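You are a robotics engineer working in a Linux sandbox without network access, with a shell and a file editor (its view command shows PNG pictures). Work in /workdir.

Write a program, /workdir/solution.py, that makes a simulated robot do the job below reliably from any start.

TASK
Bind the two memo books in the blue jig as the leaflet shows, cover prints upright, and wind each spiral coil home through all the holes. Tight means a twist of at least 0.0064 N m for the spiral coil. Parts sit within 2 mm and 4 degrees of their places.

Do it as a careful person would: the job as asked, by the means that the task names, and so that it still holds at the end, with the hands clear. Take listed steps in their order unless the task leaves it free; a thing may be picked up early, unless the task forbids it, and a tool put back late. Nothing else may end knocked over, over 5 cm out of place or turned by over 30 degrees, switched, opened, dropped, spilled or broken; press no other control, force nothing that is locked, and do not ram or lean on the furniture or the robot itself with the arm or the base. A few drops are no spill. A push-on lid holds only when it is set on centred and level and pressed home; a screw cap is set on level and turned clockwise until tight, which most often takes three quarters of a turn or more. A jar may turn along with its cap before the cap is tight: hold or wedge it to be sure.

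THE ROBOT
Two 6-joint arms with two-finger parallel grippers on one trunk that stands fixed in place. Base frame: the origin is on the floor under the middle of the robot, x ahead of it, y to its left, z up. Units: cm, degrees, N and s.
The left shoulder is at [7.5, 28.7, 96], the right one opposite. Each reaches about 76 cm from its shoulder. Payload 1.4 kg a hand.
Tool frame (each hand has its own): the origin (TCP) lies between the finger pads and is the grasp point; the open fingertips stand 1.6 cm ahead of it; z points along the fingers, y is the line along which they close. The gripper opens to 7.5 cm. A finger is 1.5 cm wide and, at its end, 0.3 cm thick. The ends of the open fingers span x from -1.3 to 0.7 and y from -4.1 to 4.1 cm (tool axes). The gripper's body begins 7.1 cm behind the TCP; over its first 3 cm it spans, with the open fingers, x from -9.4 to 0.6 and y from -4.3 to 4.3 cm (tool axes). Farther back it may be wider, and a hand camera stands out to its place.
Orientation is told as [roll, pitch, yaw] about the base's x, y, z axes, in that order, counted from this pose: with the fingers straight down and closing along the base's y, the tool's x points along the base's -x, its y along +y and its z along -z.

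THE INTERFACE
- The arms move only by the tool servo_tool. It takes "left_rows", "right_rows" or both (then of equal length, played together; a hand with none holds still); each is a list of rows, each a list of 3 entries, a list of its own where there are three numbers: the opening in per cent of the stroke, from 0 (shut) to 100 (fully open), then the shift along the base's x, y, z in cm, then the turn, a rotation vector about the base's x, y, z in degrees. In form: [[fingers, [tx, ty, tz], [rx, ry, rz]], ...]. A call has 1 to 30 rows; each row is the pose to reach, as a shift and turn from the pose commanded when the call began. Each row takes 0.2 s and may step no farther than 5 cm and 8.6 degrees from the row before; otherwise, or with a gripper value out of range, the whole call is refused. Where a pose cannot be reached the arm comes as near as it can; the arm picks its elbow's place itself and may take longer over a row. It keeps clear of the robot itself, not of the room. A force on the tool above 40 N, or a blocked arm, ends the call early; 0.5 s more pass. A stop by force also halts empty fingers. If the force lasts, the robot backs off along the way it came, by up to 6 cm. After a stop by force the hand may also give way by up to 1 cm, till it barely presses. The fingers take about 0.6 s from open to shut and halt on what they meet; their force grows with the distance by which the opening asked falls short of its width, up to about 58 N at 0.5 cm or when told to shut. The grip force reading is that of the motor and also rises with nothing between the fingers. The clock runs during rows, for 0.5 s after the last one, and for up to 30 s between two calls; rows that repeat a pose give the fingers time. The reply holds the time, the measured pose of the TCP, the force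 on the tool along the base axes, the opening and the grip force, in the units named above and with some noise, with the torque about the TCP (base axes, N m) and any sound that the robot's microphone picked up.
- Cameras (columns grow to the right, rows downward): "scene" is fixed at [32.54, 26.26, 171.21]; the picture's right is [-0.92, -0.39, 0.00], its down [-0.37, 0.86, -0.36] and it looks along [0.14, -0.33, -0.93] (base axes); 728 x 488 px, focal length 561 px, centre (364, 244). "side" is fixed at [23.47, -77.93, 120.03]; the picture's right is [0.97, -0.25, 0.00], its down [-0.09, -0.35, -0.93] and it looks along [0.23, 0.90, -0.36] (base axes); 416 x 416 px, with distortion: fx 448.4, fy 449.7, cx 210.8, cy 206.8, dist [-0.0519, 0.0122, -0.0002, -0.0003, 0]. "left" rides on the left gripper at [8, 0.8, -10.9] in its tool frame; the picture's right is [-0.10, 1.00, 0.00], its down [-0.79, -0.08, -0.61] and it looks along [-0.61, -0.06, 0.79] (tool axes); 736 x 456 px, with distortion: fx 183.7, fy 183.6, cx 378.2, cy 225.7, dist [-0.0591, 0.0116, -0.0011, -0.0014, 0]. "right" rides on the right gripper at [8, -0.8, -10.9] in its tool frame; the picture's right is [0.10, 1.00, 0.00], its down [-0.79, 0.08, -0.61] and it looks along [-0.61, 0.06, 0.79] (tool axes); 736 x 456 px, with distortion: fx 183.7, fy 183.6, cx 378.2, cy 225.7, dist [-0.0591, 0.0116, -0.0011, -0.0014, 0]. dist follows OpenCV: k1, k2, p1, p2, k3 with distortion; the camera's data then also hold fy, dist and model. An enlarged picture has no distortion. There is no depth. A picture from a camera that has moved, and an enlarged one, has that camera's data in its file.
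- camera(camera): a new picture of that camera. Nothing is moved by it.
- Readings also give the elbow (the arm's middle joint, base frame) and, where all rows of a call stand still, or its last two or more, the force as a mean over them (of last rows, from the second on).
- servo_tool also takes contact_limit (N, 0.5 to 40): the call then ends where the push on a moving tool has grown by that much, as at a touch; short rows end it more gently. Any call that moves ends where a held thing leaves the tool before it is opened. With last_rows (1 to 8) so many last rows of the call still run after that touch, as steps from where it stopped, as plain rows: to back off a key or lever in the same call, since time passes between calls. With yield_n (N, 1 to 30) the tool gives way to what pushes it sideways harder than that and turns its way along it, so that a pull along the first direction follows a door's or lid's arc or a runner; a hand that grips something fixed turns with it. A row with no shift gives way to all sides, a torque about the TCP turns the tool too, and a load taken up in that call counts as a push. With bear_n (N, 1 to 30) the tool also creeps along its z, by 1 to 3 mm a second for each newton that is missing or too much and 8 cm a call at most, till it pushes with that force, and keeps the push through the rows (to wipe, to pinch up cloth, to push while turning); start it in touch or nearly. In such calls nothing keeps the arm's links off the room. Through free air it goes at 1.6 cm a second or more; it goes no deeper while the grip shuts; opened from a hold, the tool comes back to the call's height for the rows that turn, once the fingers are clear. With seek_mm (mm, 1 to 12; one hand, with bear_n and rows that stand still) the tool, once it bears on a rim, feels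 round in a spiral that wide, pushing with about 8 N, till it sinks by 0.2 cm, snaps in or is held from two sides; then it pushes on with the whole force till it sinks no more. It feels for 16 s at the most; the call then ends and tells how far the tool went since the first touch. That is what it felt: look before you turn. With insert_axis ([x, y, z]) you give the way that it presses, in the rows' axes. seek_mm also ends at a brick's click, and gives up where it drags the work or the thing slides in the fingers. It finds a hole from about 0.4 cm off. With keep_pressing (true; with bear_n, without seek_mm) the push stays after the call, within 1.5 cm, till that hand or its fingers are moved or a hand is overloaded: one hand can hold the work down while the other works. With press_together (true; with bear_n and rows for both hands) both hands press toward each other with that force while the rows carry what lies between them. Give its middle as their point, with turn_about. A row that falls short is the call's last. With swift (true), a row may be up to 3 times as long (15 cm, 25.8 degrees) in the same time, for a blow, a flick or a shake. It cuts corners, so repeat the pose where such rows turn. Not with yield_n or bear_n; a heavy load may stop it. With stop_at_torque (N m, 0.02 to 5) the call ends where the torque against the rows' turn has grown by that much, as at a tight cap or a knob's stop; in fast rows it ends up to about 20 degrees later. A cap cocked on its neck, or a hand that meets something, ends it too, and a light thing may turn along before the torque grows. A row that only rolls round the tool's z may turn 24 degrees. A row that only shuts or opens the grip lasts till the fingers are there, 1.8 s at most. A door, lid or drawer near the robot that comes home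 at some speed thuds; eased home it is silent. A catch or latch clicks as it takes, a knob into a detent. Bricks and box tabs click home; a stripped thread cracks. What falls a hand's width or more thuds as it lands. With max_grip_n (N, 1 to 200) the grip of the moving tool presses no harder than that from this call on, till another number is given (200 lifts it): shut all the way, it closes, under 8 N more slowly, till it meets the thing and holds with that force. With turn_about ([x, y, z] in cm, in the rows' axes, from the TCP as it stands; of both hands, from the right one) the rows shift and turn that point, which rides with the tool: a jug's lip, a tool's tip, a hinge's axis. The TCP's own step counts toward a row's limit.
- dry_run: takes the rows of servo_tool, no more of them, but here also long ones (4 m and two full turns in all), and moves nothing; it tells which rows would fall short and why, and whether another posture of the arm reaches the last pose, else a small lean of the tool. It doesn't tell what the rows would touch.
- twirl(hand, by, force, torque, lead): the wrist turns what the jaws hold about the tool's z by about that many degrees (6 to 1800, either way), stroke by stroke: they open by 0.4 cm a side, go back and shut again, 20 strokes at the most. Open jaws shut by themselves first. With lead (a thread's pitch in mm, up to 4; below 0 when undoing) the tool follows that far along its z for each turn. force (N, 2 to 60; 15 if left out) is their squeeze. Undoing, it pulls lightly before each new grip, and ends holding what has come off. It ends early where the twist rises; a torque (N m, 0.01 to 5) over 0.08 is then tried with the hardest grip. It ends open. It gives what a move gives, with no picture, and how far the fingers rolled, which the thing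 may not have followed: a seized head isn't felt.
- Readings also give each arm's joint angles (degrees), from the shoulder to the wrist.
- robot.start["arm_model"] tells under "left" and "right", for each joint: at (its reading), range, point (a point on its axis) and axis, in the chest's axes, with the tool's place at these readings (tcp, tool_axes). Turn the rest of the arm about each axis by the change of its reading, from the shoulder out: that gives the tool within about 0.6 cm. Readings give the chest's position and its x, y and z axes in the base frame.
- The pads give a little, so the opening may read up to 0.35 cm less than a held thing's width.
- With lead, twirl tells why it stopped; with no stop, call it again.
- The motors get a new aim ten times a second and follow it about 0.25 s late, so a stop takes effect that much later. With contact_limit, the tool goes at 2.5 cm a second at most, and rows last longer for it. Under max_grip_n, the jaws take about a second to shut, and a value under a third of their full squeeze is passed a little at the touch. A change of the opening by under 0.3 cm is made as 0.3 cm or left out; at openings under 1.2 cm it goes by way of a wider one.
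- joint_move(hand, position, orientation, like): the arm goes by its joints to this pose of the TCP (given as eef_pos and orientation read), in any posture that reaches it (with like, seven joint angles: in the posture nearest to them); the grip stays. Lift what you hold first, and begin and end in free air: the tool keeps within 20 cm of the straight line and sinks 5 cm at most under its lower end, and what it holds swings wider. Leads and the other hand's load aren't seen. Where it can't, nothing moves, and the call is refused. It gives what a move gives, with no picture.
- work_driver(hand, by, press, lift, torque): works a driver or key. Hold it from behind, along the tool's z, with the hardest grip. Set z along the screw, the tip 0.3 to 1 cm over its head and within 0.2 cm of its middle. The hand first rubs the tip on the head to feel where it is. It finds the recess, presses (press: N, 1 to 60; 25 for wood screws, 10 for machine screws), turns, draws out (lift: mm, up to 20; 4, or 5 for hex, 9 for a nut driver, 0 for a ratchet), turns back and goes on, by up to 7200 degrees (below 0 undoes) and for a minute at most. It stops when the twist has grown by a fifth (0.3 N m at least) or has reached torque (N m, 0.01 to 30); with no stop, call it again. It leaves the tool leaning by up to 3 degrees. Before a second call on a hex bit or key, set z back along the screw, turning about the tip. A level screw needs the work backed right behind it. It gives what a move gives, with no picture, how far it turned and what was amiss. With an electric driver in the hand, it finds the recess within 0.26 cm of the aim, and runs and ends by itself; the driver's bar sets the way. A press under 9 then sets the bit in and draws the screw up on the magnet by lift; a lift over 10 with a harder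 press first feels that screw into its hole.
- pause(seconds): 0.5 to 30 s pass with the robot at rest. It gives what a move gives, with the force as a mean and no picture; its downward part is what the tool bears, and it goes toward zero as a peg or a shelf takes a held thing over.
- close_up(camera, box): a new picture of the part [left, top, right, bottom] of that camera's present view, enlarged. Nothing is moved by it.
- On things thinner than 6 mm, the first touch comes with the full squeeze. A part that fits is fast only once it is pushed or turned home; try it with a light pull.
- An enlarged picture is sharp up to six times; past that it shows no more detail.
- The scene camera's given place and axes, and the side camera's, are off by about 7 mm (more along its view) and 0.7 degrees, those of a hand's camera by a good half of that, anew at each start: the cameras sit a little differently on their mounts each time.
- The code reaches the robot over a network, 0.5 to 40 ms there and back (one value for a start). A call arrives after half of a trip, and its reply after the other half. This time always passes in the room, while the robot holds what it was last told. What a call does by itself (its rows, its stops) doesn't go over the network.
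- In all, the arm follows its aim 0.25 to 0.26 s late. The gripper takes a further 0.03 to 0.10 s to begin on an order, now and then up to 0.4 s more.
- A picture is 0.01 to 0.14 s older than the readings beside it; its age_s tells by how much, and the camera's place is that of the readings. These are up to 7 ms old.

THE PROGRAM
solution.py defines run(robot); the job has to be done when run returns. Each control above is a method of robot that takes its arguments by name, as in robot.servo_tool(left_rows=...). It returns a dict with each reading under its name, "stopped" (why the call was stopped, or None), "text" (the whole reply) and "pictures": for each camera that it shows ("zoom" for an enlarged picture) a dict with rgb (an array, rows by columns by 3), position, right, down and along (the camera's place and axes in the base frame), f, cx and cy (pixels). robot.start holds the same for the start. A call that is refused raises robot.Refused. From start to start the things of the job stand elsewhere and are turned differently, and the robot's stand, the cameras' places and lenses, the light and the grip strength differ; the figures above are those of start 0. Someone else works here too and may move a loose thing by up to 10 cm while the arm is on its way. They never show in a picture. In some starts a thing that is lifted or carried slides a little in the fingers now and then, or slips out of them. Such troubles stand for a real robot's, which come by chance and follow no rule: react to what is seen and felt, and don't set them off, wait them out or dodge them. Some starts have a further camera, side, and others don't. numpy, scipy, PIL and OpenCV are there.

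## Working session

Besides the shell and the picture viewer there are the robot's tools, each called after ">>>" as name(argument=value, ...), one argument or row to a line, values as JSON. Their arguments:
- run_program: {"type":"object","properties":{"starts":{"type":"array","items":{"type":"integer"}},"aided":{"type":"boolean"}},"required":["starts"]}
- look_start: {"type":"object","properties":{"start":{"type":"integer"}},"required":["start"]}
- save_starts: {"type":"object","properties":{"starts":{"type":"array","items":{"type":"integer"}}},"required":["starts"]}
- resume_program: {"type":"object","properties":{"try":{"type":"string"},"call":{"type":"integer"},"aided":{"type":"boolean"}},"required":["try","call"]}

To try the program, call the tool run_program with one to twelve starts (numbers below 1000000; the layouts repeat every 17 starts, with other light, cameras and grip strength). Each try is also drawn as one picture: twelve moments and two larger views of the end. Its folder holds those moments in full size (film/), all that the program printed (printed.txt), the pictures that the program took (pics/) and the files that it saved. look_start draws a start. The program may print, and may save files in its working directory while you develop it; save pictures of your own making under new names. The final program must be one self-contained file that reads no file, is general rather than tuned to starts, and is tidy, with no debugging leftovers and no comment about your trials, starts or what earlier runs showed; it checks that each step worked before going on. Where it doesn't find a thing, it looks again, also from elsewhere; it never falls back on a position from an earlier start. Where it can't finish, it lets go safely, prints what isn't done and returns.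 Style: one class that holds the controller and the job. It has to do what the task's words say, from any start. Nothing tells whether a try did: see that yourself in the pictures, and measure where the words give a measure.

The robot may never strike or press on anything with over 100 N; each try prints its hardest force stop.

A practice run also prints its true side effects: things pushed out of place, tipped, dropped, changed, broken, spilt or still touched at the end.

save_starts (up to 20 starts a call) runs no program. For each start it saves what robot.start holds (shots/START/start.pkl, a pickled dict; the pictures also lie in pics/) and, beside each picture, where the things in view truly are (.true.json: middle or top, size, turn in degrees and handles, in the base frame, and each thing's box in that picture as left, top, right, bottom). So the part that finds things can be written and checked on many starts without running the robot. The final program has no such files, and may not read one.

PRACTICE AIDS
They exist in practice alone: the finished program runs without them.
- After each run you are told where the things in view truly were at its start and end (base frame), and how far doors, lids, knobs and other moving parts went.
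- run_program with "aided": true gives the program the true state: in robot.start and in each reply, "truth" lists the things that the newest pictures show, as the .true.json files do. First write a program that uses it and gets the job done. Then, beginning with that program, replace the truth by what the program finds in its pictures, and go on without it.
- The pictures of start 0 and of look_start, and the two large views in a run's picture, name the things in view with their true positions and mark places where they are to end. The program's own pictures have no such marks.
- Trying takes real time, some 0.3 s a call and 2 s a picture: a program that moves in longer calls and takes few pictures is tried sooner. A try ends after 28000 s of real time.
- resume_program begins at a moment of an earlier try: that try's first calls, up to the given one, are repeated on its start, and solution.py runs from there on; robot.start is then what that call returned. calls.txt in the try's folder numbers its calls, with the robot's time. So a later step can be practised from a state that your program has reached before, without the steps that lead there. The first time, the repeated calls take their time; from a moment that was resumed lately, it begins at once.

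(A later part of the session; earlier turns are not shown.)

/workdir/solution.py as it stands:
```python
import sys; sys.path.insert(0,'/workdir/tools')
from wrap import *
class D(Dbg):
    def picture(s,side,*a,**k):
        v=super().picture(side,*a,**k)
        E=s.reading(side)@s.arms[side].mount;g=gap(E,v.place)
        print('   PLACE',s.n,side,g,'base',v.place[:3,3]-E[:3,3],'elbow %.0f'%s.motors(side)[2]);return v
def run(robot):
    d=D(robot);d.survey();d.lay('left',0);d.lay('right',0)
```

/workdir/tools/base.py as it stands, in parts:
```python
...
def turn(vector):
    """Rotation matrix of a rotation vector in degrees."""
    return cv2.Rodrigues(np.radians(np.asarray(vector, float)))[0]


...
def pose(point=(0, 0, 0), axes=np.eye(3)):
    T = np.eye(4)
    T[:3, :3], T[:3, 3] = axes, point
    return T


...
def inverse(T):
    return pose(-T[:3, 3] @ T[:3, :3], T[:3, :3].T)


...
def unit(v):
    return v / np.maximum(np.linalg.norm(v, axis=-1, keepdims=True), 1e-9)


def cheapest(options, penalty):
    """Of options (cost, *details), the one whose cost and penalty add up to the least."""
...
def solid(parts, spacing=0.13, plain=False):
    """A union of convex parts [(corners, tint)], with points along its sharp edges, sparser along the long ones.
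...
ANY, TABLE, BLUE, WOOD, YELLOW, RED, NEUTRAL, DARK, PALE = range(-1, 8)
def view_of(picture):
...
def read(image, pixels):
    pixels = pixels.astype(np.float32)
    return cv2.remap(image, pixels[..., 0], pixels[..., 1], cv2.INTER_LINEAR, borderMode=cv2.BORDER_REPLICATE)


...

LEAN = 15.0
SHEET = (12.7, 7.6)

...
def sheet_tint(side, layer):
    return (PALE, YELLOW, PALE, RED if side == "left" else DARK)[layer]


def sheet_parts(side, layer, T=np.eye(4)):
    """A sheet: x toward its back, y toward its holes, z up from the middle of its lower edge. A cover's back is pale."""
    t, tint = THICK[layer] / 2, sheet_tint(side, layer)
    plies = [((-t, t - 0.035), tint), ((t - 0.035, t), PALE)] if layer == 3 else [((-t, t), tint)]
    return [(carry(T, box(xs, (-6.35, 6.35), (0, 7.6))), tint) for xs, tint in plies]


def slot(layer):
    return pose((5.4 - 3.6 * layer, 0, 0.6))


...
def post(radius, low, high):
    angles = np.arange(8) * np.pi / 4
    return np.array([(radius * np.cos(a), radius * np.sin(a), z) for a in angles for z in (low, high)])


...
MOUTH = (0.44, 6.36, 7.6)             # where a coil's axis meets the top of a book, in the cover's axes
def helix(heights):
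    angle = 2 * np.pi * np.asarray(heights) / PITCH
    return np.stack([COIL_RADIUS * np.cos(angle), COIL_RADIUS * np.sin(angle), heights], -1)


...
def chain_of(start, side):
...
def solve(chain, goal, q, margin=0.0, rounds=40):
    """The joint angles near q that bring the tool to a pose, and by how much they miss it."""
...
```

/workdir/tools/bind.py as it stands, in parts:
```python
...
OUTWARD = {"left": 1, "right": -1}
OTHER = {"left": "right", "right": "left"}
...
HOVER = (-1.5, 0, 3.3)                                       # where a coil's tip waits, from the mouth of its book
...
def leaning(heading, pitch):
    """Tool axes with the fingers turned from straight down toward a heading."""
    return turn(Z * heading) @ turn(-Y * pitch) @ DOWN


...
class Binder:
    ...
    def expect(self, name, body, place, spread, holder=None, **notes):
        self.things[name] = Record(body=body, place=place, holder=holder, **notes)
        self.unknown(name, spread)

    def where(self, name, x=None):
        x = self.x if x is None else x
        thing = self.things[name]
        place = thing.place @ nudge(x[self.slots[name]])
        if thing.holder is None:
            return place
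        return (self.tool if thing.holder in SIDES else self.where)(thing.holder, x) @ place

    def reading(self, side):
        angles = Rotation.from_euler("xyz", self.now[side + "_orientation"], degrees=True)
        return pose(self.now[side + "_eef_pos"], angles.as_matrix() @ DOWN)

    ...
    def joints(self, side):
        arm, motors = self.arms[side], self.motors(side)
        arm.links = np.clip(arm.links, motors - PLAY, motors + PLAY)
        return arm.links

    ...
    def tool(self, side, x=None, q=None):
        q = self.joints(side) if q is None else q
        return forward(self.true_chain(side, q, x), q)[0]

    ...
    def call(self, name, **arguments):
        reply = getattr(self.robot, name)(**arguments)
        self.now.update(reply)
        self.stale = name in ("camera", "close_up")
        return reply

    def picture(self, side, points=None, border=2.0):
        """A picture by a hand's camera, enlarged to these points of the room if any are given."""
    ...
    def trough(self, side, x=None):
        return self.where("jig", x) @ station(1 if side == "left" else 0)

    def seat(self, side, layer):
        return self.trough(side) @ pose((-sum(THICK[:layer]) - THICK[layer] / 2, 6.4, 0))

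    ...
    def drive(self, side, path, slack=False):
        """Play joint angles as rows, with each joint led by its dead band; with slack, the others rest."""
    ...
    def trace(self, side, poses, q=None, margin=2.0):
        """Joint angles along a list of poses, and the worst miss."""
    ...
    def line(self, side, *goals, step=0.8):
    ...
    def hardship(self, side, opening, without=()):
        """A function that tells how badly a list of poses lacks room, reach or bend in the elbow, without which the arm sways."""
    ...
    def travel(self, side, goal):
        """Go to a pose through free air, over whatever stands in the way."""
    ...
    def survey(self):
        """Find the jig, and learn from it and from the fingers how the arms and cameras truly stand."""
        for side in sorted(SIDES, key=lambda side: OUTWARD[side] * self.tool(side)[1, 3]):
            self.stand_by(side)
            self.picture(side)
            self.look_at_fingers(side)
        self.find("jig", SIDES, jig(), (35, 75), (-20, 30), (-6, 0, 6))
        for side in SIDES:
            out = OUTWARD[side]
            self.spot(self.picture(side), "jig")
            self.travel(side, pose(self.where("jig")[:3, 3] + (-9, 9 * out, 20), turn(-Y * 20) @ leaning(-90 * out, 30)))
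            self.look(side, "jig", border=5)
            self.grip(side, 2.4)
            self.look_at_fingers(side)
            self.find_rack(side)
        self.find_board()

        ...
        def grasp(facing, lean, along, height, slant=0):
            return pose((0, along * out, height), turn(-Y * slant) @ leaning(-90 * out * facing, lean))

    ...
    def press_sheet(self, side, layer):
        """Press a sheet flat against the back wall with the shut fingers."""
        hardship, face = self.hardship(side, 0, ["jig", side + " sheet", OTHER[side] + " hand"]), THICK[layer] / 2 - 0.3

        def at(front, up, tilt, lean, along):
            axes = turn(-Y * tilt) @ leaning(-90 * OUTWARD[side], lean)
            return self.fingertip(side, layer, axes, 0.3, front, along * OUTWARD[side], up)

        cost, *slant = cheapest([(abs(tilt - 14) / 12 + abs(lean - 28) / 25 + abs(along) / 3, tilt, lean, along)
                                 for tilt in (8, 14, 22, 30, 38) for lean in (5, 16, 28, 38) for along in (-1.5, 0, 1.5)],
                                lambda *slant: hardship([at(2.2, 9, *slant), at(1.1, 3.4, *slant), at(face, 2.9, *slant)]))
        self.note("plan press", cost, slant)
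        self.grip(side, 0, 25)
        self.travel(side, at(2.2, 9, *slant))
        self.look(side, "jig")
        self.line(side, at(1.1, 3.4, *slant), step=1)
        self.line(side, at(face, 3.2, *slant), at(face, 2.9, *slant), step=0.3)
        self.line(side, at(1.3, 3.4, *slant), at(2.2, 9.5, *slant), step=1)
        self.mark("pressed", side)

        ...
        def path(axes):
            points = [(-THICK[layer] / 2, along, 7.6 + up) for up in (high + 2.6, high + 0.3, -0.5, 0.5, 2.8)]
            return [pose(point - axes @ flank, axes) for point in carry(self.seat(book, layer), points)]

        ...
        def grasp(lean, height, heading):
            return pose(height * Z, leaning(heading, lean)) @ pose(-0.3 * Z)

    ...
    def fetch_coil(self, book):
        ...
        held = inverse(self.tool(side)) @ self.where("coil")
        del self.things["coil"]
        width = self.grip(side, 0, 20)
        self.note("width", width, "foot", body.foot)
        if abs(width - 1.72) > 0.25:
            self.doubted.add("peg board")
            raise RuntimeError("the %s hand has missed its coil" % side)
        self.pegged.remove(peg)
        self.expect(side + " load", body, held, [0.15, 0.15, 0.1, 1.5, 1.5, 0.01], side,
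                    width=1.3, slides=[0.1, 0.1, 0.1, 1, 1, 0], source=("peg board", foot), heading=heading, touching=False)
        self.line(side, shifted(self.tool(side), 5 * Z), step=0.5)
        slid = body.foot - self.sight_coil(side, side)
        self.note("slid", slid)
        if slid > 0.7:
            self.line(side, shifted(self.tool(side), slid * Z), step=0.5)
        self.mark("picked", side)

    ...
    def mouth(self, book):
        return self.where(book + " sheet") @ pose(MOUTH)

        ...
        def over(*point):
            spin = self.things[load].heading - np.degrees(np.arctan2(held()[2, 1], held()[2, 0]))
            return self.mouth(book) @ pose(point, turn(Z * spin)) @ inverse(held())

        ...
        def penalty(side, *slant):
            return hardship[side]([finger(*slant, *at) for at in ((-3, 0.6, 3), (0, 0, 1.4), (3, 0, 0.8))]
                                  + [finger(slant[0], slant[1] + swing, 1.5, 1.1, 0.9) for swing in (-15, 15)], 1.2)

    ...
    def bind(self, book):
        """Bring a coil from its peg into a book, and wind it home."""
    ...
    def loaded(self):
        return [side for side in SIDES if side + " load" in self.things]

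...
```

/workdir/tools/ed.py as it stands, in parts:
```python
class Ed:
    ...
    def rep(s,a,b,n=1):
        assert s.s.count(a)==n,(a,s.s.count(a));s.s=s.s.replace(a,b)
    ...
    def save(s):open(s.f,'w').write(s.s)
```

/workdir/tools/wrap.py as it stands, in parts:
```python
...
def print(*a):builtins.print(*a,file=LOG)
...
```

```bash
cd /workdir/tools; export OMP_NUM_THREADS=1 OPENBLAS_NUM_THREADS=1; cp base.py base_v7.py; cp bind.py bind_v13.py; python3 build.py /workdir/tools/final_try.py; awk 'length>120{print FILENAME": "FNR": "length}' final_try.py | wc -l; awk 'length>125{print FNR": "length": "$0}' final_try.py; grep -n "SHEET\b" final_try.py; python3 - <<'E'
import ast,sys
src=open('/workdir/tools/final_try.py').read();t=ast.parse(src)
# unused locals
for f in ast.walk(t):
    if isinstance(f,ast.FunctionDef):
        st={};ld=set()
        for n in ast.walk(f):
            if isinstance(n,ast.Name):
                if isinstance(n.ctx,ast.Store): st.setdefault(n.id,n.lineno)
                else: ld.add(n.id)
        for a in f.args.args:
            if a.arg not in ld and a.arg!='self': print('arg',f.name,a.arg)
        for k,l in st.items():
            if k not in ld and k!='_': print(f.name,k,l)
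names=[n.name for n in ast.walk(t) if isinstance(n,ast.FunctionDef)]
import re
for n in set(names):
    if len(re.findall(r'\b'+n+r'\b',src))<2: print('unused def',n)
for n in t.body:
    if isinstance(n,ast.Assign):
        for m in ast.walk(n.targets[0]):
            if isinstance(m,ast.Name) and len(re.findall(r'\b'+m.id+r'\b',src))<2: print('unused const',m.id)
E
```

```text
1494 lines
36
110: 127:     return Record(**{**vars(body), **{name: getattr(body, name)[keep] for name in ("point", "along", "one", "other", "tint")}})
365: 131:     return Record(planes=[], tints=[], corners=post(0.9, foot, foot + 9.8), wire=0.08, plain=True, foot=foot, point=helix(heights),
528: 126:                                            opening=7.5, lens=lens, mount=inverse(self.reading(side)) @ lens.place, table=None)
712: 126:                 self.expect(name, body, pose((x, y, level), turn(Z * yaw)), [3, 3, 0.15, 0.1, 0.1, 2 if name == "jig" else 8])
810: 126:             found.append((solid([(np.vstack([link + a, link + b]), ANY) for a, b in zip(joints, joints[1:])], 99), np.eye(4)))
848: 130:         """A function that tells how badly a list of poses lacks room, reach or bend in the elbow, without which the arm sways."""
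896: 126:         self.travel(side, pose((min(x, 34), OUTWARD[side] * max(22, OUTWARD[side] * y), z), leaning(-10 * OUTWARD[side], 25)))
1052: 128:             edge = self.seat(side, layer) @ pose((thick / 2 - front, along, up), turn(Y * (tilt - LEAN))) @ pose(-X * thick / 2)
1111: 128:         hardship = {side: self.hardship(side, 0, ["jig", "left sheet", "right sheet", OTHER[side] + " hand"]) for side in SIDES}
1263: 137:         cost, *best = cheapest([(abs(angle - aside) / 30 + (away - 12) / 8 + (up - 8) / 8, angle, away, up) for angle in (72, 60, 48, 36)
1292: 126:                 self.drive(side, self.trace(side, [over(x, y, depth) for y in np.linspace(ends[-way], ends[way], 11)[1:]])[0])
1382: 134:             self.line(side, *[self.mouth(book) @ pose(-Z * swing / 200, turn(-Z * swing)) @ hold for swing in (10, 20, 30)], step=0.5)
295:SHEET = (12.7, 7.6)
plan_sheet cost 1001
press_sheet cost 1098
tap_sheet cost 1117
plan_coil cost 1193
watch cost 1263
wind_coil cost 1390
unused def __init__
unused const SHEET
```

```bash
cd /workdir/tools; cat ed.py; awk 'length>120{print FILENAME":"FNR": "$0}' base.py bind.py
```

```text
class Ed:
    def __init__(s,f):s.f='/workdir/tools/'+f;s.s=open(s.f).read()
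    def rep(s,a,b,n=1):
        assert s.s.count(a)==n,(a,s.s.count(a));s.s=s.s.replace(a,b)
    def span(s,a,b,new):
        i=s.s.index(a);j=s.s.index(b,i) if b else len(s.s);s.s=s.s[:i]+new+s.s[j:]
    def save(s):open(s.f,'w').write(s.s)
base.py:105:     return Record(**{**vars(body), **{name: getattr(body, name)[keep] for name in ("point", "along", "one", "other", "tint")}})
base.py:132:                   size=np.array(picture["rgb"].shape[1::-1]), soft=soft, log=np.log(soft), level=np.median(soft[::4, ::4]),
base.py:279:             step += np.linalg.solve(gained + prior, (((pull * miss).sum(2) * trust) @ J - away @ prior)[..., None])[..., 0]
base.py:323:     """A sheet: x toward its back, y toward its holes, z up from the middle of its lower edge. A cover's back is pale."""
base.py:360:     return Record(planes=[], tints=[], corners=post(0.9, foot, foot + 9.8), wire=0.08, plain=True, foot=foot, point=helix(heights),
base.py:370:     shade = [read(light, (pixel + k * across * view.f[0] / core[:, 2:])[None])[0] for k in (-0.17, -0.04, 0, 0.04, 0.17)]
base.py:384:     cuts = [(1.6, (-0.78, 0.49), 0.3), (-1.42, (-2.83, 0.73), 0.63), (-3.5, (-4.24, 0.86), 1.42), (-7.1, (-6.7, 1), 3.0)]
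base.py:421:         if len(best) < count and all(np.hypot(row[1] - b[1], row[2] - b[2]) > 2.5 or abs(row[3] - b[3]) > 15 for b in best):
bind.py:55:             arm = self.arms[side] = Record(chain=chain_of(robot.start, side), way=np.zeros(6), stuck=np.zeros(6), read=None,
bind.py:56:                                            opening=7.5, lens=lens, mount=inverse(self.reading(side)) @ lens.place, table=None)
bind.py:153:             view = view_of(self.call("close_up", camera=side, box=[*map(float, low), *map(float, high)])["pictures"]["zoom"])
bind.py:175:                 found[side + " sheet"] = (solid([(stack, sheet_tint(side, self.laid[side] - 1))], 99), self.trough(side))
bind.py:247:                 self.expect(name, body, pose((x, y, level), turn(Z * yaw)), [3, 3, 0.15, 0.1, 0.1, 2 if name == "jig" else 8])
bind.py:285:                 raise RuntimeError("a move of the %s arm was cut short (%s)" % (side, self.now["stopped"] or "out of reach"))
bind.py:345:             found.append((solid([(np.vstack([link + a, link + b]), ANY) for a, b in zip(joints, joints[1:])], 99), np.eye(4)))
bind.py:349:             found += [(solid([(post(0.95, 0, 11), ANY)], 99), self.where("peg board") @ pose(Y * y)) for y in self.pegged]
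bind.py:383:         """A function that tells how badly a list of poses lacks room, reach or bend in the elbow, without which the arm sways."""
bind.py:405:             path = [q for a, b in zip(stops, stops[1:]) for q in np.linspace(a, b, 2 + int(np.linalg.norm(b - a) / 4.5))[1:]]
bind.py:412:         self.note("travel", side, "room", best[0], "need", need, np.round(pair).astype(int).tolist() if np.any(pair) else "", "q", q1)
bind.py:435:         self.travel(side, pose((min(x, 34), OUTWARD[side] * max(22, OUTWARD[side] * y), z), leaning(-10 * OUTWARD[side], 25)))
bind.py:480:             self.travel(side, pose(self.where("jig")[:3, 3] + (-9, 9 * out, 20), turn(-Y * 20) @ leaning(-90 * out, 30)))
bind.py:578:         self.expect(side + " load", solid(sheet_parts(side, layer), 0.09, True), held, [0.05, 0.15, 0.15, 1, 0.7, 0.7], side,
bind.py:579:                     width=least, slides=[0.02, 0.6, 0.6, 5, 0.2, 0.2], source=(name, slot(layer)), tilt=tilt, touching=False)
bind.py:599:             edge = self.seat(side, layer) @ pose((thick / 2 - front, along, up), turn(Y * (tilt - LEAN))) @ pose(-X * thick / 2)
bind.py:652:                                  for tilt in (8, 14, 22, 30, 38) for lean in (5, 16, 28, 38) for along in (-1.5, 0, 1.5)],
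bind.py:653:                                 lambda *slant: hardship([at(2.2, 9, *slant), at(1.1, 3.4, *slant), at(face, 2.9, *slant)]))
bind.py:666:         hardship = {side: self.hardship(side, 0, ["jig", "left sheet", "right sheet", OTHER[side] + " hand"]) for side in SIDES}
bind.py:743:             return hardship[side]([mouth @ pose(at) @ grasp(lean, height, heading) for at in ((0, 0, -0.3), Z, HOVER)], 1.2)
bind.py:752:                                 for side in SIDES for lean in (40, 50, 60, 68) for height in (3.2, 4.4, 6)], both_places)
bind.py:811:                     width=1.3, slides=[0.1, 0.1, 0.1, 1, 1, 0], source=("peg board", foot), heading=heading, touching=False)
bind.py:826:         cost, *best = cheapest([(abs(angle - aside) / 30 + (away - 12) / 8 + (up - 8) / 8, angle, away, up) for angle in (72, 60, 48, 36)
bind.py:857:                 self.drive(side, self.trace(side, [over(x, y, depth) for y in np.linspace(ends[-way], ends[way], 11)[1:]])[0])
bind.py:911:                 place = pose(MOUTH) @ pose((-0.33 - body.foot) * Z, (inverse(self.mouth(book)) @ self.where(load))[:3, :3])
bind.py:951:             self.line(side, *[self.mouth(book) @ pose(-Z * swing / 200, turn(-Z * swing)) @ hold for swing in (10, 20, 30)], step=0.5)
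bind.py:960:         cost, side, *slant = cheapest([((side != book) / 2 + (lean - 60) / 10 + abs(heading - 34) / 30, side, lean, heading)
bind.py:961:                                        for side in SIDES for lean in (60, 66, 72) for heading in range(2, 43, 8)], penalty)
bind.py:1063:             for step, *arguments in [(self.withdraw,), *[(self.let_go, side) for side in self.loaded()], (self.withdraw,)]:
```

```bash
cd /workdir/tools; export OMP_NUM_THREADS=1 OPENBLAS_NUM_THREADS=1; cat > /tmp/e1.py <<'E'
import sys;sys.path.insert(0,'/workdir/tools')
from ed import Ed
e=Ed('base.py')
e.rep('''    return Record(**{**vars(body), **{name: getattr(body, name)[keep] for name in ("point", "along", "one", "other", "tint")}})''',
'''    kept = {name: getattr(body, name)[keep] for name in ("point", "along", "one", "other", "tint")}
    return Record(**{**vars(body), **kept})''')
e.rep('''                  size=np.array(picture["rgb"].shape[1::-1]), soft=soft, log=np.log(soft), level=np.median(soft[::4, ::4]),
''','''                  size=np.array(picture["rgb"].shape[1::-1]),
                  soft=soft, log=np.log(soft), level=np.median(soft[::4, ::4]),
''')
e.rep('''            step += np.linalg.solve(gained + prior, (((pull * miss).sum(2) * trust) @ J - away @ prior)[..., None])[..., 0]
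''','''            gradient = ((pull * miss).sum(2) * trust) @ J - away @ prior
            step += np.linalg.solve(gained + prior, gradient[..., None])[..., 0]
''')
e.rep('''    """A sheet: x toward its back, y toward its holes, z up from the middle of its lower edge. A cover's back is pale."""''',
'''    """A sheet: x toward its back, y toward its holes, z up from mid lower edge. A cover's back is pale."""''')
e.rep('''    return Record(planes=[], tints=[], corners=post(0.9, foot, foot + 9.8), wire=0.08, plain=True, foot=foot, point=helix(heights),
                  along=unit(''','''    return Record(planes=[], tints=[], corners=post(0.9, foot, foot + 9.8), wire=0.08, plain=True, foot=foot,
                  point=helix(heights), along=unit(''')
e.rep('''    shade = [read(light, (pixel + k * across * view.f[0] / core[:, 2:])[None])[0] for k in (-0.17, -0.04, 0, 0.04, 0.17)]''',
'''    shade = [read(light, (pixel + k * across * view.f[0] / core[:, 2:])[None])[0]
             for k in (-0.17, -0.04, 0, 0.04, 0.17)]''')
e.rep('''    cuts = [(1.6, (-0.78, 0.49), 0.3), (-1.42, (-2.83, 0.73), 0.63), (-3.5, (-4.24, 0.86), 1.42), (-7.1, (-6.7, 1), 3.0)]''',
'''    cuts = [(1.6, (-0.78, 0.49), 0.3), (-1.42, (-2.83, 0.73), 0.63),
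            (-3.5, (-4.24, 0.86), 1.42), (-7.1, (-6.7, 1), 3.0)]''')
e.rep('''        if len(best) < count and all(np.hypot(row[1] - b[1], row[2] - b[2]) > 2.5 or abs(row[3] - b[3]) > 15 for b in best):''',
'''        if len(best) < count and all(np.hypot(row[1] - b[1], row[2] - b[2]) > 2.5 or abs(row[3] - b[3]) > 15
                                     for b in best):''')
e.rep('''SHEET = (12.7, 7.6)
''','')
e.rep('LEAN = 15.0\n','LEAN = 15.0                           # degrees by which the jig\'s back walls lean\n')
e.save()
e=Ed('bind.py')
e.rep('''            arm = self.arms[side] = Record(chain=chain_of(robot.start, side), way=np.zeros(6), stuck=np.zeros(6), read=None,
                                           opening=7.5, lens=lens, mount=inverse(self.reading(side)) @ lens.place, table=None)
''','''            arm = self.arms[side] = Record(chain=chain_of(robot.start, side), way=np.zeros(6), stuck=np.zeros(6),
                                           read=None, opening=7.5, table=None,
                                           lens=lens, mount=inverse(self.reading(side)) @ lens.place)
''')
e.rep('''            view = view_of(self.call("close_up", camera=side, box=[*map(float, low), *map(float, high)])["pictures"]["zoom"])
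''','''            reply = self.call("close_up", camera=side, box=[*map(float, low), *map(float, high)])
            view = view_of(reply["pictures"]["zoom"])
''')
e.rep('''                found[side + " sheet"] = (solid([(stack, sheet_tint(side, self.laid[side] - 1))], 99), self.trough(side))
''','''                tint = sheet_tint(side, self.laid[side] - 1)
                found[side + " sheet"] = (solid([(stack, tint)], 99), self.trough(side))
''')
e.rep('''                self.expect(name, body, pose((x, y, level), turn(Z * yaw)), [3, 3, 0.15, 0.1, 0.1, 2 if name == "jig" else 8])
''','''                spread = [3, 3, 0.15, 0.1, 0.1, 2 if name == "jig" else 8]
                self.expect(name, body, pose((x, y, level), turn(Z * yaw)), spread)
''')
e.rep('''                raise RuntimeError("a move of the %s arm was cut short (%s)" % (side, self.now["stopped"] or "out of reach"))
''','''                why = self.now["stopped"] or "out of reach"
                raise RuntimeError("a move of the %s arm was cut short (%s)" % (side, why))
''')
e.rep('''            found.append((solid([(np.vstack([link + a, link + b]), ANY) for a, b in zip(joints, joints[1:])], 99), np.eye(4)))
''','''            limbs = [(np.vstack([link + a, link + b]), ANY) for a, b in zip(joints, joints[1:])]
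            found.append((solid(limbs, 99), np.eye(4)))
''')
e.rep('''            found += [(solid([(post(0.95, 0, 11), ANY)], 99), self.where("peg board") @ pose(Y * y)) for y in self.pegged]
''','''            peg = solid([(post(0.95, 0, 11), ANY)], 99)
            found += [(peg, self.where("peg board") @ pose(Y * y)) for y in self.pegged]
''')
e.rep('''"""A function that tells how badly a list of poses lacks room, reach or bend in the elbow, without which the arm sways."""''',
'''"""A function that tells how badly a list of poses lacks room, reach or bend (a stretched elbow sways)."""''')
e.rep('''            path = [q for a, b in zip(stops, stops[1:]) for q in np.linspace(a, b, 2 + int(np.linalg.norm(b - a) / 4.5))[1:]]
''','''            path = [q for a, b in zip(stops, stops[1:])
                    for q in np.linspace(a, b, 2 + int(np.linalg.norm(b - a) / 4.5))[1:]]
''')
e.rep('''        self.travel(side, pose((min(x, 34), OUTWARD[side] * max(22, OUTWARD[side] * y), z), leaning(-10 * OUTWARD[side], 25)))
''','''        out = OUTWARD[side]
        self.travel(side, pose((min(x, 34), out * max(22, out * y), z), leaning(-10 * out, 25)))
''')
e.rep('''            self.travel(side, pose(self.where("jig")[:3, 3] + (-9, 9 * out, 20), turn(-Y * 20) @ leaning(-90 * out, 30)))
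''','''            point = self.where("jig")[:3, 3] + (-9, 9 * out, 20)
            self.travel(side, pose(point, turn(-Y * 20) @ leaning(-90 * out, 30)))
''')
e.rep('''        self.expect(side + " load", solid(sheet_parts(side, layer), 0.09, True), held, [0.05, 0.15, 0.15, 1, 0.7, 0.7], side,
                    width=least, slides=[0.02, 0.6, 0.6, 5, 0.2, 0.2], source=(name, slot(layer)), tilt=tilt, touching=False)
''','''        body = solid(sheet_parts(side, layer), 0.09, True)
        self.expect(side + " load", body, held, [0.05, 0.15, 0.15, 1, 0.7, 0.7], side, width=least,
                    slides=[0.02, 0.6, 0.6, 5, 0.2, 0.2], source=(name, slot(layer)), tilt=tilt, touching=False)
''')
e.rep('''            edge = self.seat(side, layer) @ pose((thick / 2 - front, along, up), turn(Y * (tilt - LEAN))) @ pose(-X * thick / 2)
            return edge @ inverse(self.where(load)) @ self.tool(side)
''','''            edge = self.seat(side, layer) @ pose((thick / 2 - front, along, up), turn(Y * (tilt - LEAN)))
            return edge @ pose(-X * thick / 2) @ inverse(self.where(load)) @ self.tool(side)
''')
e.rep('''        cost, *slant = cheapest([(abs(tilt - 14) / 12 + abs(lean - 28) / 25 + abs(along) / 3, tilt, lean, along)
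                                 for tilt in (8, 14, 22, 30, 38) for lean in (5, 16, 28, 38) for along in (-1.5, 0, 1.5)],
                                lambda *slant: hardship([at(2.2, 9, *slant), at(1.1, 3.4, *slant), at(face, 2.9, *slant)]))
''','''        def penalty(*slant):
            return hardship([at(2.2, 9, *slant), at(1.1, 3.4, *slant), at(face, 2.9, *slant)])

        slants = product((8, 14, 22, 30, 38), (5, 16, 28, 38), (-1.5, 0, 1.5))
        cost, *slant = cheapest([(abs(tilt - 14) / 12 + abs(lean - 28) / 25 + abs(along) / 3, tilt, lean, along)
                                 for tilt, lean, along in slants], penalty)
''')
e.rep('''        hardship = {side: self.hardship(side, 0, ["jig", "left sheet", "right sheet", OTHER[side] + " hand"]) for side in SIDES}
''','''        hardship = {side: self.hardship(side, 0, ["jig", "left sheet", "right sheet", OTHER[side] + " hand"])
                    for side in SIDES}
''')
e.rep('''            return hardship[side]([mouth @ pose(at) @ grasp(lean, height, heading) for at in ((0, 0, -0.3), Z, HOVER)], 1.2)
''','''            T = grasp(lean, height, heading)
            return hardship[side]([mouth @ pose(at) @ T for at in ((0, 0, -0.3), Z, HOVER)], 1.2)
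''')
e.rep('''                                for side in SIDES for lean in (40, 50, 60, 68) for height in (3.2, 4.4, 6)], both_places)
''','''                                for side, lean, height in product(SIDES, (40, 50, 60, 68), (3.2, 4.4, 6))], both_places)
''')
e.rep('''        self.expect(side + " load", body, held, [0.15, 0.15, 0.1, 1.5, 1.5, 0.01], side,
                    width=1.3, slides=''','''        self.expect(side + " load", body, held, [0.15, 0.15, 0.1, 1.5, 1.5, 0.01], side, width=1.3,
                    slides=''')
e.rep('''        cost, *best = cheapest([(abs(angle - aside) / 30 + (away - 12) / 8 + (up - 8) / 8, angle, away, up) for angle in (72, 60, 48, 36)
                                for away in (12, 16, 21) for up in (8, 12, 17)], lambda *a: hardship([place(*a)], 4))
''','''        cost, *best = cheapest([(abs(angle - aside) / 30 + (away - 12) / 8 + (up - 8) / 8, angle, away, up)
                                for angle, away, up in product((72, 60, 48, 36), (12, 16, 21), (8, 12, 17))],
                               lambda *spot: hardship([place(*spot)], 4))
''')
e.rep('''                self.drive(side, self.trace(side, [over(x, y, depth) for y in np.linspace(ends[-way], ends[way], 11)[1:]])[0])
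''','''                sweep = [over(x, y, depth) for y in np.linspace(ends[-way], ends[way], 11)[1:]]
                self.drive(side, self.trace(side, sweep)[0])
''')
e.rep('''                place = pose(MOUTH) @ pose((-0.33 - body.foot) * Z, (inverse(self.mouth(book)) @ self.where(load))[:3, :3])
''','''                axes = (inverse(self.mouth(book)) @ self.where(load))[:3, :3]
                place = pose(MOUTH) @ pose((-0.33 - body.foot) * Z, axes)
''')
e.rep('''            self.line(side, *[self.mouth(book) @ pose(-Z * swing / 200, turn(-Z * swing)) @ hold for swing in (10, 20, 30)], step=0.5)
''','''            arc = [self.mouth(book) @ pose(-Z * swing / 200, turn(-Z * swing)) @ hold for swing in (10, 20, 30)]
            self.line(side, *arc, step=0.5)
''')
e.rep('''        cost, side, *slant = cheapest([((side != book) / 2 + (lean - 60) / 10 + abs(heading - 34) / 30, side, lean, heading)
                                       for side in SIDES for lean in (60, 66, 72) for heading in range(2, 43, 8)], penalty)
''','''        options = [((side != book) / 2 + (lean - 60) / 10 + abs(heading - 34) / 30, side, lean, heading)
                   for side, lean, heading in product(SIDES, (60, 66, 72), range(2, 43, 8))]
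        cost, side, *slant = cheapest(options, penalty)
''')
e.rep('''            for step, *arguments in [(self.withdraw,), *[(self.let_go, side) for side in self.loaded()], (self.withdraw,)]:
''','''            releases = [(self.let_go, side) for side in self.loaded()]
            for step, *arguments in [(self.withdraw,), *releases, (self.withdraw,)]:
''')
# the costs are of no further use
import re
e.s=re.sub(r'\n +self\.note\("(plan|plan press|touch|plan coil|watch|plan wind)",[^\n]*',lambda m:m.group(0).replace('cost','_'),e.s)
e.s=re.sub(r'\n( +)cost, ((?:\*hold|\*slant|side, axes|\*best|side, \*slant) = cheapest\()',r'\n\1_, \2',e.s)
e.save()
E
python3 /tmp/e1.py; grep -n -A3 "_, .* = cheapest(" bind.py
```

```text
550:        _, *hold = cheapest([(2.5 * (facing < 0) + abs(lean - 28) / 25 + abs(along - 1) / 5 + (height - 5) / 1.5,
551-                                 facing, lean, along, height) for facing, lean, along, height in holds], both_places)
552-        slant, tilt = (option[-1] for option in found[tuple(hold)])
553-        self.note("plan", side, layer, _, hold, slant, tilt)
--
666:        _, *slant = cheapest([(abs(tilt - 14) / 12 + abs(lean - 28) / 25 + abs(along) / 3, tilt, lean, along)
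667-                                 for tilt, lean, along in slants], penalty)
668-        self.note("plan press", _, slant)
669-        self.grip(side, 0, 25)
--
687:        _, side, axes = cheapest([((56 - lean) / 10 + abs(heading) / 40, side, leaning(heading, lean))
688-                                     for side in SIDES for lean in (44, 50, 56) for heading in (-30, -15, 0, 15, 30)],
689-                                    lambda side, axes: hardship[side](path(axes), 1.2))
690-        self.note("touch", _, side, along, high)
--
767:        _, *hold = cheapest([((side != book) / 2 + (lean - 40) / 25 + (height - 3.2) / 2, side, lean, height)
768-                                for side, lean, height in product(SIDES, (40, 50, 60, 68), (3.2, 4.4, 6))], both_places)
769-        pick, enter = (option[-1] for option in found[tuple(hold)])
770-        self.note("plan coil", _, hold, pick, enter)
--
842:        _, *best = cheapest([(abs(angle - aside) / 30 + (away - 12) / 8 + (up - 8) / 8, angle, away, up)
843-                                for angle, away, up in product((72, 60, 48, 36), (12, 16, 21), (8, 12, 17))],
844-                               lambda *spot: hardship([place(*spot)], 4))
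845-        self.note("watch", _, best)
--
982:        _, side, *slant = cheapest(options, penalty)
983-        self.note("plan wind", _, side, slant)
984-        self.make_way(OTHER[side])
985-        self.grip(side, 4)
```

```bash
cd /workdir/tools; export OMP_NUM_THREADS=1 OPENBLAS_NUM_THREADS=1; python3 - <<'E'
f='/workdir/tools/bind.py';L=open(f).read().split('\n')
for k in (551,667,688,689,768,843,844): 
    assert L[k-1].startswith('   '); L[k-1]=L[k-1][3:]
open(f,'w').write('\n'.join(L))
E
python3 build.py /workdir/tools/final_try.py; awk 'length>120{print FNR": "length": "$0}' final_try.py; grep -n -B1 -A3 "_, .* = cheapest(" final_try.py | head -50; head -20 final_try.py; cat fake.py | head -60; (time python3 fake.py 0-3) 2>&1 | tail -12
```

```text
1521 lines
1015-        holds = product((1, -1), (45, 36, 28, 20, 10, 0, -12), (-3, -1, 1, 3), (5, 6.5))
1016:        _, *hold = cheapest([(2.5 * (facing < 0) + abs(lean - 28) / 25 + abs(along - 1) / 5 + (height - 5) / 1.5,
1017-                              facing, lean, along, height) for facing, lean, along, height in holds], both_places)
1018-        slant, tilt = (option[-1] for option in found[tuple(hold)])
1019-        return grasp(*hold, slant), tilt
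--
1117-        slants = product((8, 14, 22, 30, 38), (5, 16, 28, 38), (-1.5, 0, 1.5))
1118:        _, *slant = cheapest([(abs(tilt - 14) / 12 + abs(lean - 28) / 25 + abs(along) / 3, tilt, lean, along)
1119-                              for tilt, lean, along in slants], penalty)
1120-        self.grip(side, 0, 25)
1121-        self.travel(side, at(2.2, 9, *slant))
--
1136-
1137:        _, side, axes = cheapest([((56 - lean) / 10 + abs(heading) / 40, side, leaning(heading, lean))
1138-                                  for side in SIDES for lean in (44, 50, 56) for heading in (-30, -15, 0, 15, 30)],
1139-                                 lambda side, axes: hardship[side](path(axes), 1.2))
1140-        self.make_way(OTHER[side])
--
1213-        found = {}
1214:        _, *hold = cheapest([((side != book) / 2 + (lean - 40) / 25 + (height - 3.2) / 2, side, lean, height)
1215-                             for side, lean, height in product(SIDES, (40, 50, 60, 68), (3.2, 4.4, 6))], both_places)
1216-        pick, enter = (option[-1] for option in found[tuple(hold)])
1217-        return hold[0], inverse(foot) @ pose(foot[:3, 3]) @ grasp(*hold[1:], pick), enter
--
1283-
1284:        _, *best = cheapest([(abs(angle - aside) / 30 + (away - 12) / 8 + (up - 8) / 8, angle, away, up)
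1285-                             for angle, away, up in product((72, 60, 48, 36), (12, 16, 21), (8, 12, 17))],
1286-                            lambda *spot: hardship([place(*spot)], 4))
1287-        self.travel(side, place(*best))
--
1416-                   for side, lean, heading in product(SIDES, (60, 66, 72), range(2, 43, 8))]
1417:        _, side, *slant = cheapest(options, penalty)
1418-        self.make_way(OTHER[side])
1419-        self.grip(side, 4)
1420-        self.travel(side, finger(*slant, -3, 0.6, 3))
"""Bind two memo books in the blue jig: stack the sheets in its troughs, then wind a spiral coil into each.

The hands' cameras measure the jig, the parts and the arms' own errors by fitting edge models to
their pictures; one Kalman filter holds all of it, and every move is worked out from that belief."""

from itertools import product
from types import SimpleNamespace as Record

import cv2
import numpy as np
from scipy.spatial import ConvexHull
from scipy.spatial.transform import Rotation

X, Y, Z = np.eye(3)


# ---------------------------------------------------------------- poses

def turn(vector):
    """Rotation matrix of a rotation vector in degrees."""
import sys,pickle,json,glob,time
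sys.path.insert(0,'/workdir/tools')
import bind
from bind import *
np.set_printoptions(precision=2,suppress=True,linewidth=220)
JIGS=[(62,-.5),(52,4.5),(47,9.5),(52,9.5),(62,9.5),(52,-.5),(57,4.5),(47,9.5),(57,9.5),(57,4.5),(52,9.5),(52,4.5),(47,-.5),(52,14.5),(52,4.5),(62,-.5),(52,9.5)]
def layout(s):
    T={}
    for f in sorted(glob.glob(f'/workdir/shots/{s}/pics/*.true.json')):
        for t in json.load(open(f))['things']:T[(t['name'],tuple(t['centre']))]=t
    r=sorted([t for t in T.values() if t['name']=='sheet rack'],key=lambda t:-t['centre'][1]);b=[t for t in T.values() if t['name']=='peg board'][0]
    f=lambda t:(*t['centre'][:2],t['yaw']+90)
    return {'jig':(*JIGS[s],0),'left rack':f(r[0]),'right rack':f(r[1]),'peg board':f(b)}
def random_layout(k):
    r=np.random.default_rng(k);J=np.array(JIGS[r.integers(17)]);J=np.array([J[0],JIGS[r.integers(17)][1]])
    while 1:
        L={'jig':(*J,0),'left rack':(J[0]-r.uniform(4,19),J[1]+r.uniform(15,28),r.uniform(-37,37)),'right rack':(J[0]-r.uniform(4,19),J[1]-r.uniform(15,28),r.uniform(-37,37)),'peg board':(J[0]-r.uniform(8,21),J[1]+r.uniform(-8,9),r.uniform(-37,37))}
        half={'jig':(4,16),'left rack':(6.9,6.4),'right rack':(6.9,6.4),'peg board':(2.5,7)}
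        R={n:((v[0],v[1]),(2*half[n][0]+1.,2*half[n][1]+1.),v[2]) for n,v in L.items()};N=list(R)
        if not any(cv2.rotatedRectangleIntersection(R[a],R[b])[0] for i,a in enumerate(N) for b in N[:i]):return L
class Robot:
    class Refused(Exception):pass
    def __init__(s,k):s.start=pickle.load(open(f'/workdir/shots/{k%17}/start.pkl','rb'))
class Fake(Binder):
    verbose=False
    def __init__(s,k,L=None):
        s.q={};s.L=L or (layout(k%17) if k<1000 else random_layout(k));s.log=[];s.phase='';s.worst={};s.caught=False
        super().__init__(Robot(k))
        r=np.random.default_rng(k)
        for side in SIDES:
            if k>=17:s.x[s.slots[side].start:][:6]=r.normal(0,1,6)*[1.5,.7,.8,3,1.3,2.2]+[0,-1,.5,0,0,0]
    def motors(s,side):
        if side not in s.q:s.q[side]=super().motors(side)
        return s.q[side]
    def joints(s,side):return s.motors(side)
    def flag(s,what,v):
        import inspect
        where='/'.join(f.function for f in inspect.stack()[2:7] if f.function not in('persist','work','line','<module>','main','drive'))
        key=(s.phase.split(' of the ')[-1] if s.phase.startswith('lay') else s.phase,where,what);s.worst[key]=max(s.worst.get(key,0),v)
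    def drive(s,side,path,slack=False,**o):
        P=[s.tool(side,q=q) for q in path];pts=s.outline(side,slip=0)
        skip=[side+' rack','jig','left sheet','right sheet','left coil','right coil','coil'] if s.inline else []
        if s.inline and s.phase.startswith('bind'):skip=skip[1:]+['coils','peg board']
        r=s.room_left(pts,P,s.obstacles(side,skip))
        r=min(r,s.arm_room(side,path,s.obstacles(side)))
        if r<.7 and s.inline:s.flag('tight by',.7-r)
        step=np.abs(np.diff([s.q[side]]+list(path),axis=0)).max()
        if step>12:s.flag('jump',step)
        s.q[side]=np.array(path[-1])
        if s.q[side][2]<35:s.flag('elbow under 35 by',35-s.q[side][2])
    inline=False
    def line(s,side,*g,**o):
        s.inline=True;super().line(side,*g,**o);s.inline=False
        m=np.linalg.norm(gap(s.tool(side),g[-1])*[1,1,1,.26,.26,.26])
        if m>.15:s.flag('miss',m)
    def grip(s,side,opening,force=200):
        s.arms[side].opening=opening
        if opening==0 and force==20:opening=1.72
        elif opening==0 and force==3:opening=1.72
        elif opening==0:opening=THICK[min(3,s.laid[side])]-.05
     plan coil 0.33 ['left', 40, 3.2] -30 0
     plan coil 1.12 ['right', 50, 3.2] 60 0
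2 [(47, 10, 0), (30, 33, 3), (30, -9, 19), (27, 13, 7)] Both books are bound. 17s
     plan coil 1.0 ['left', 40, 3.2] -90 0
     plan coil 1.33 ['left', 40, 3.2] -75 0
3 [(52, 10, 0), (38, 25, -13), (41, -11, 27), (34, 7, -29)] Both books are bound. 17s
     plan coil 0.33 ['left', 40, 3.2] -30 0
     plan coil 1.08 ['left', 40, 3.2] -45 0

real	0m35.937s
user	1m7.261s
sys	0m0.170s
```

```bash
cd /workdir; python3 tools/build.py; python3 -c "import ast;ast.parse(open('solution.py').read())"; cp solution.py tools/solution_096.py
```

```text
1521 lines
```

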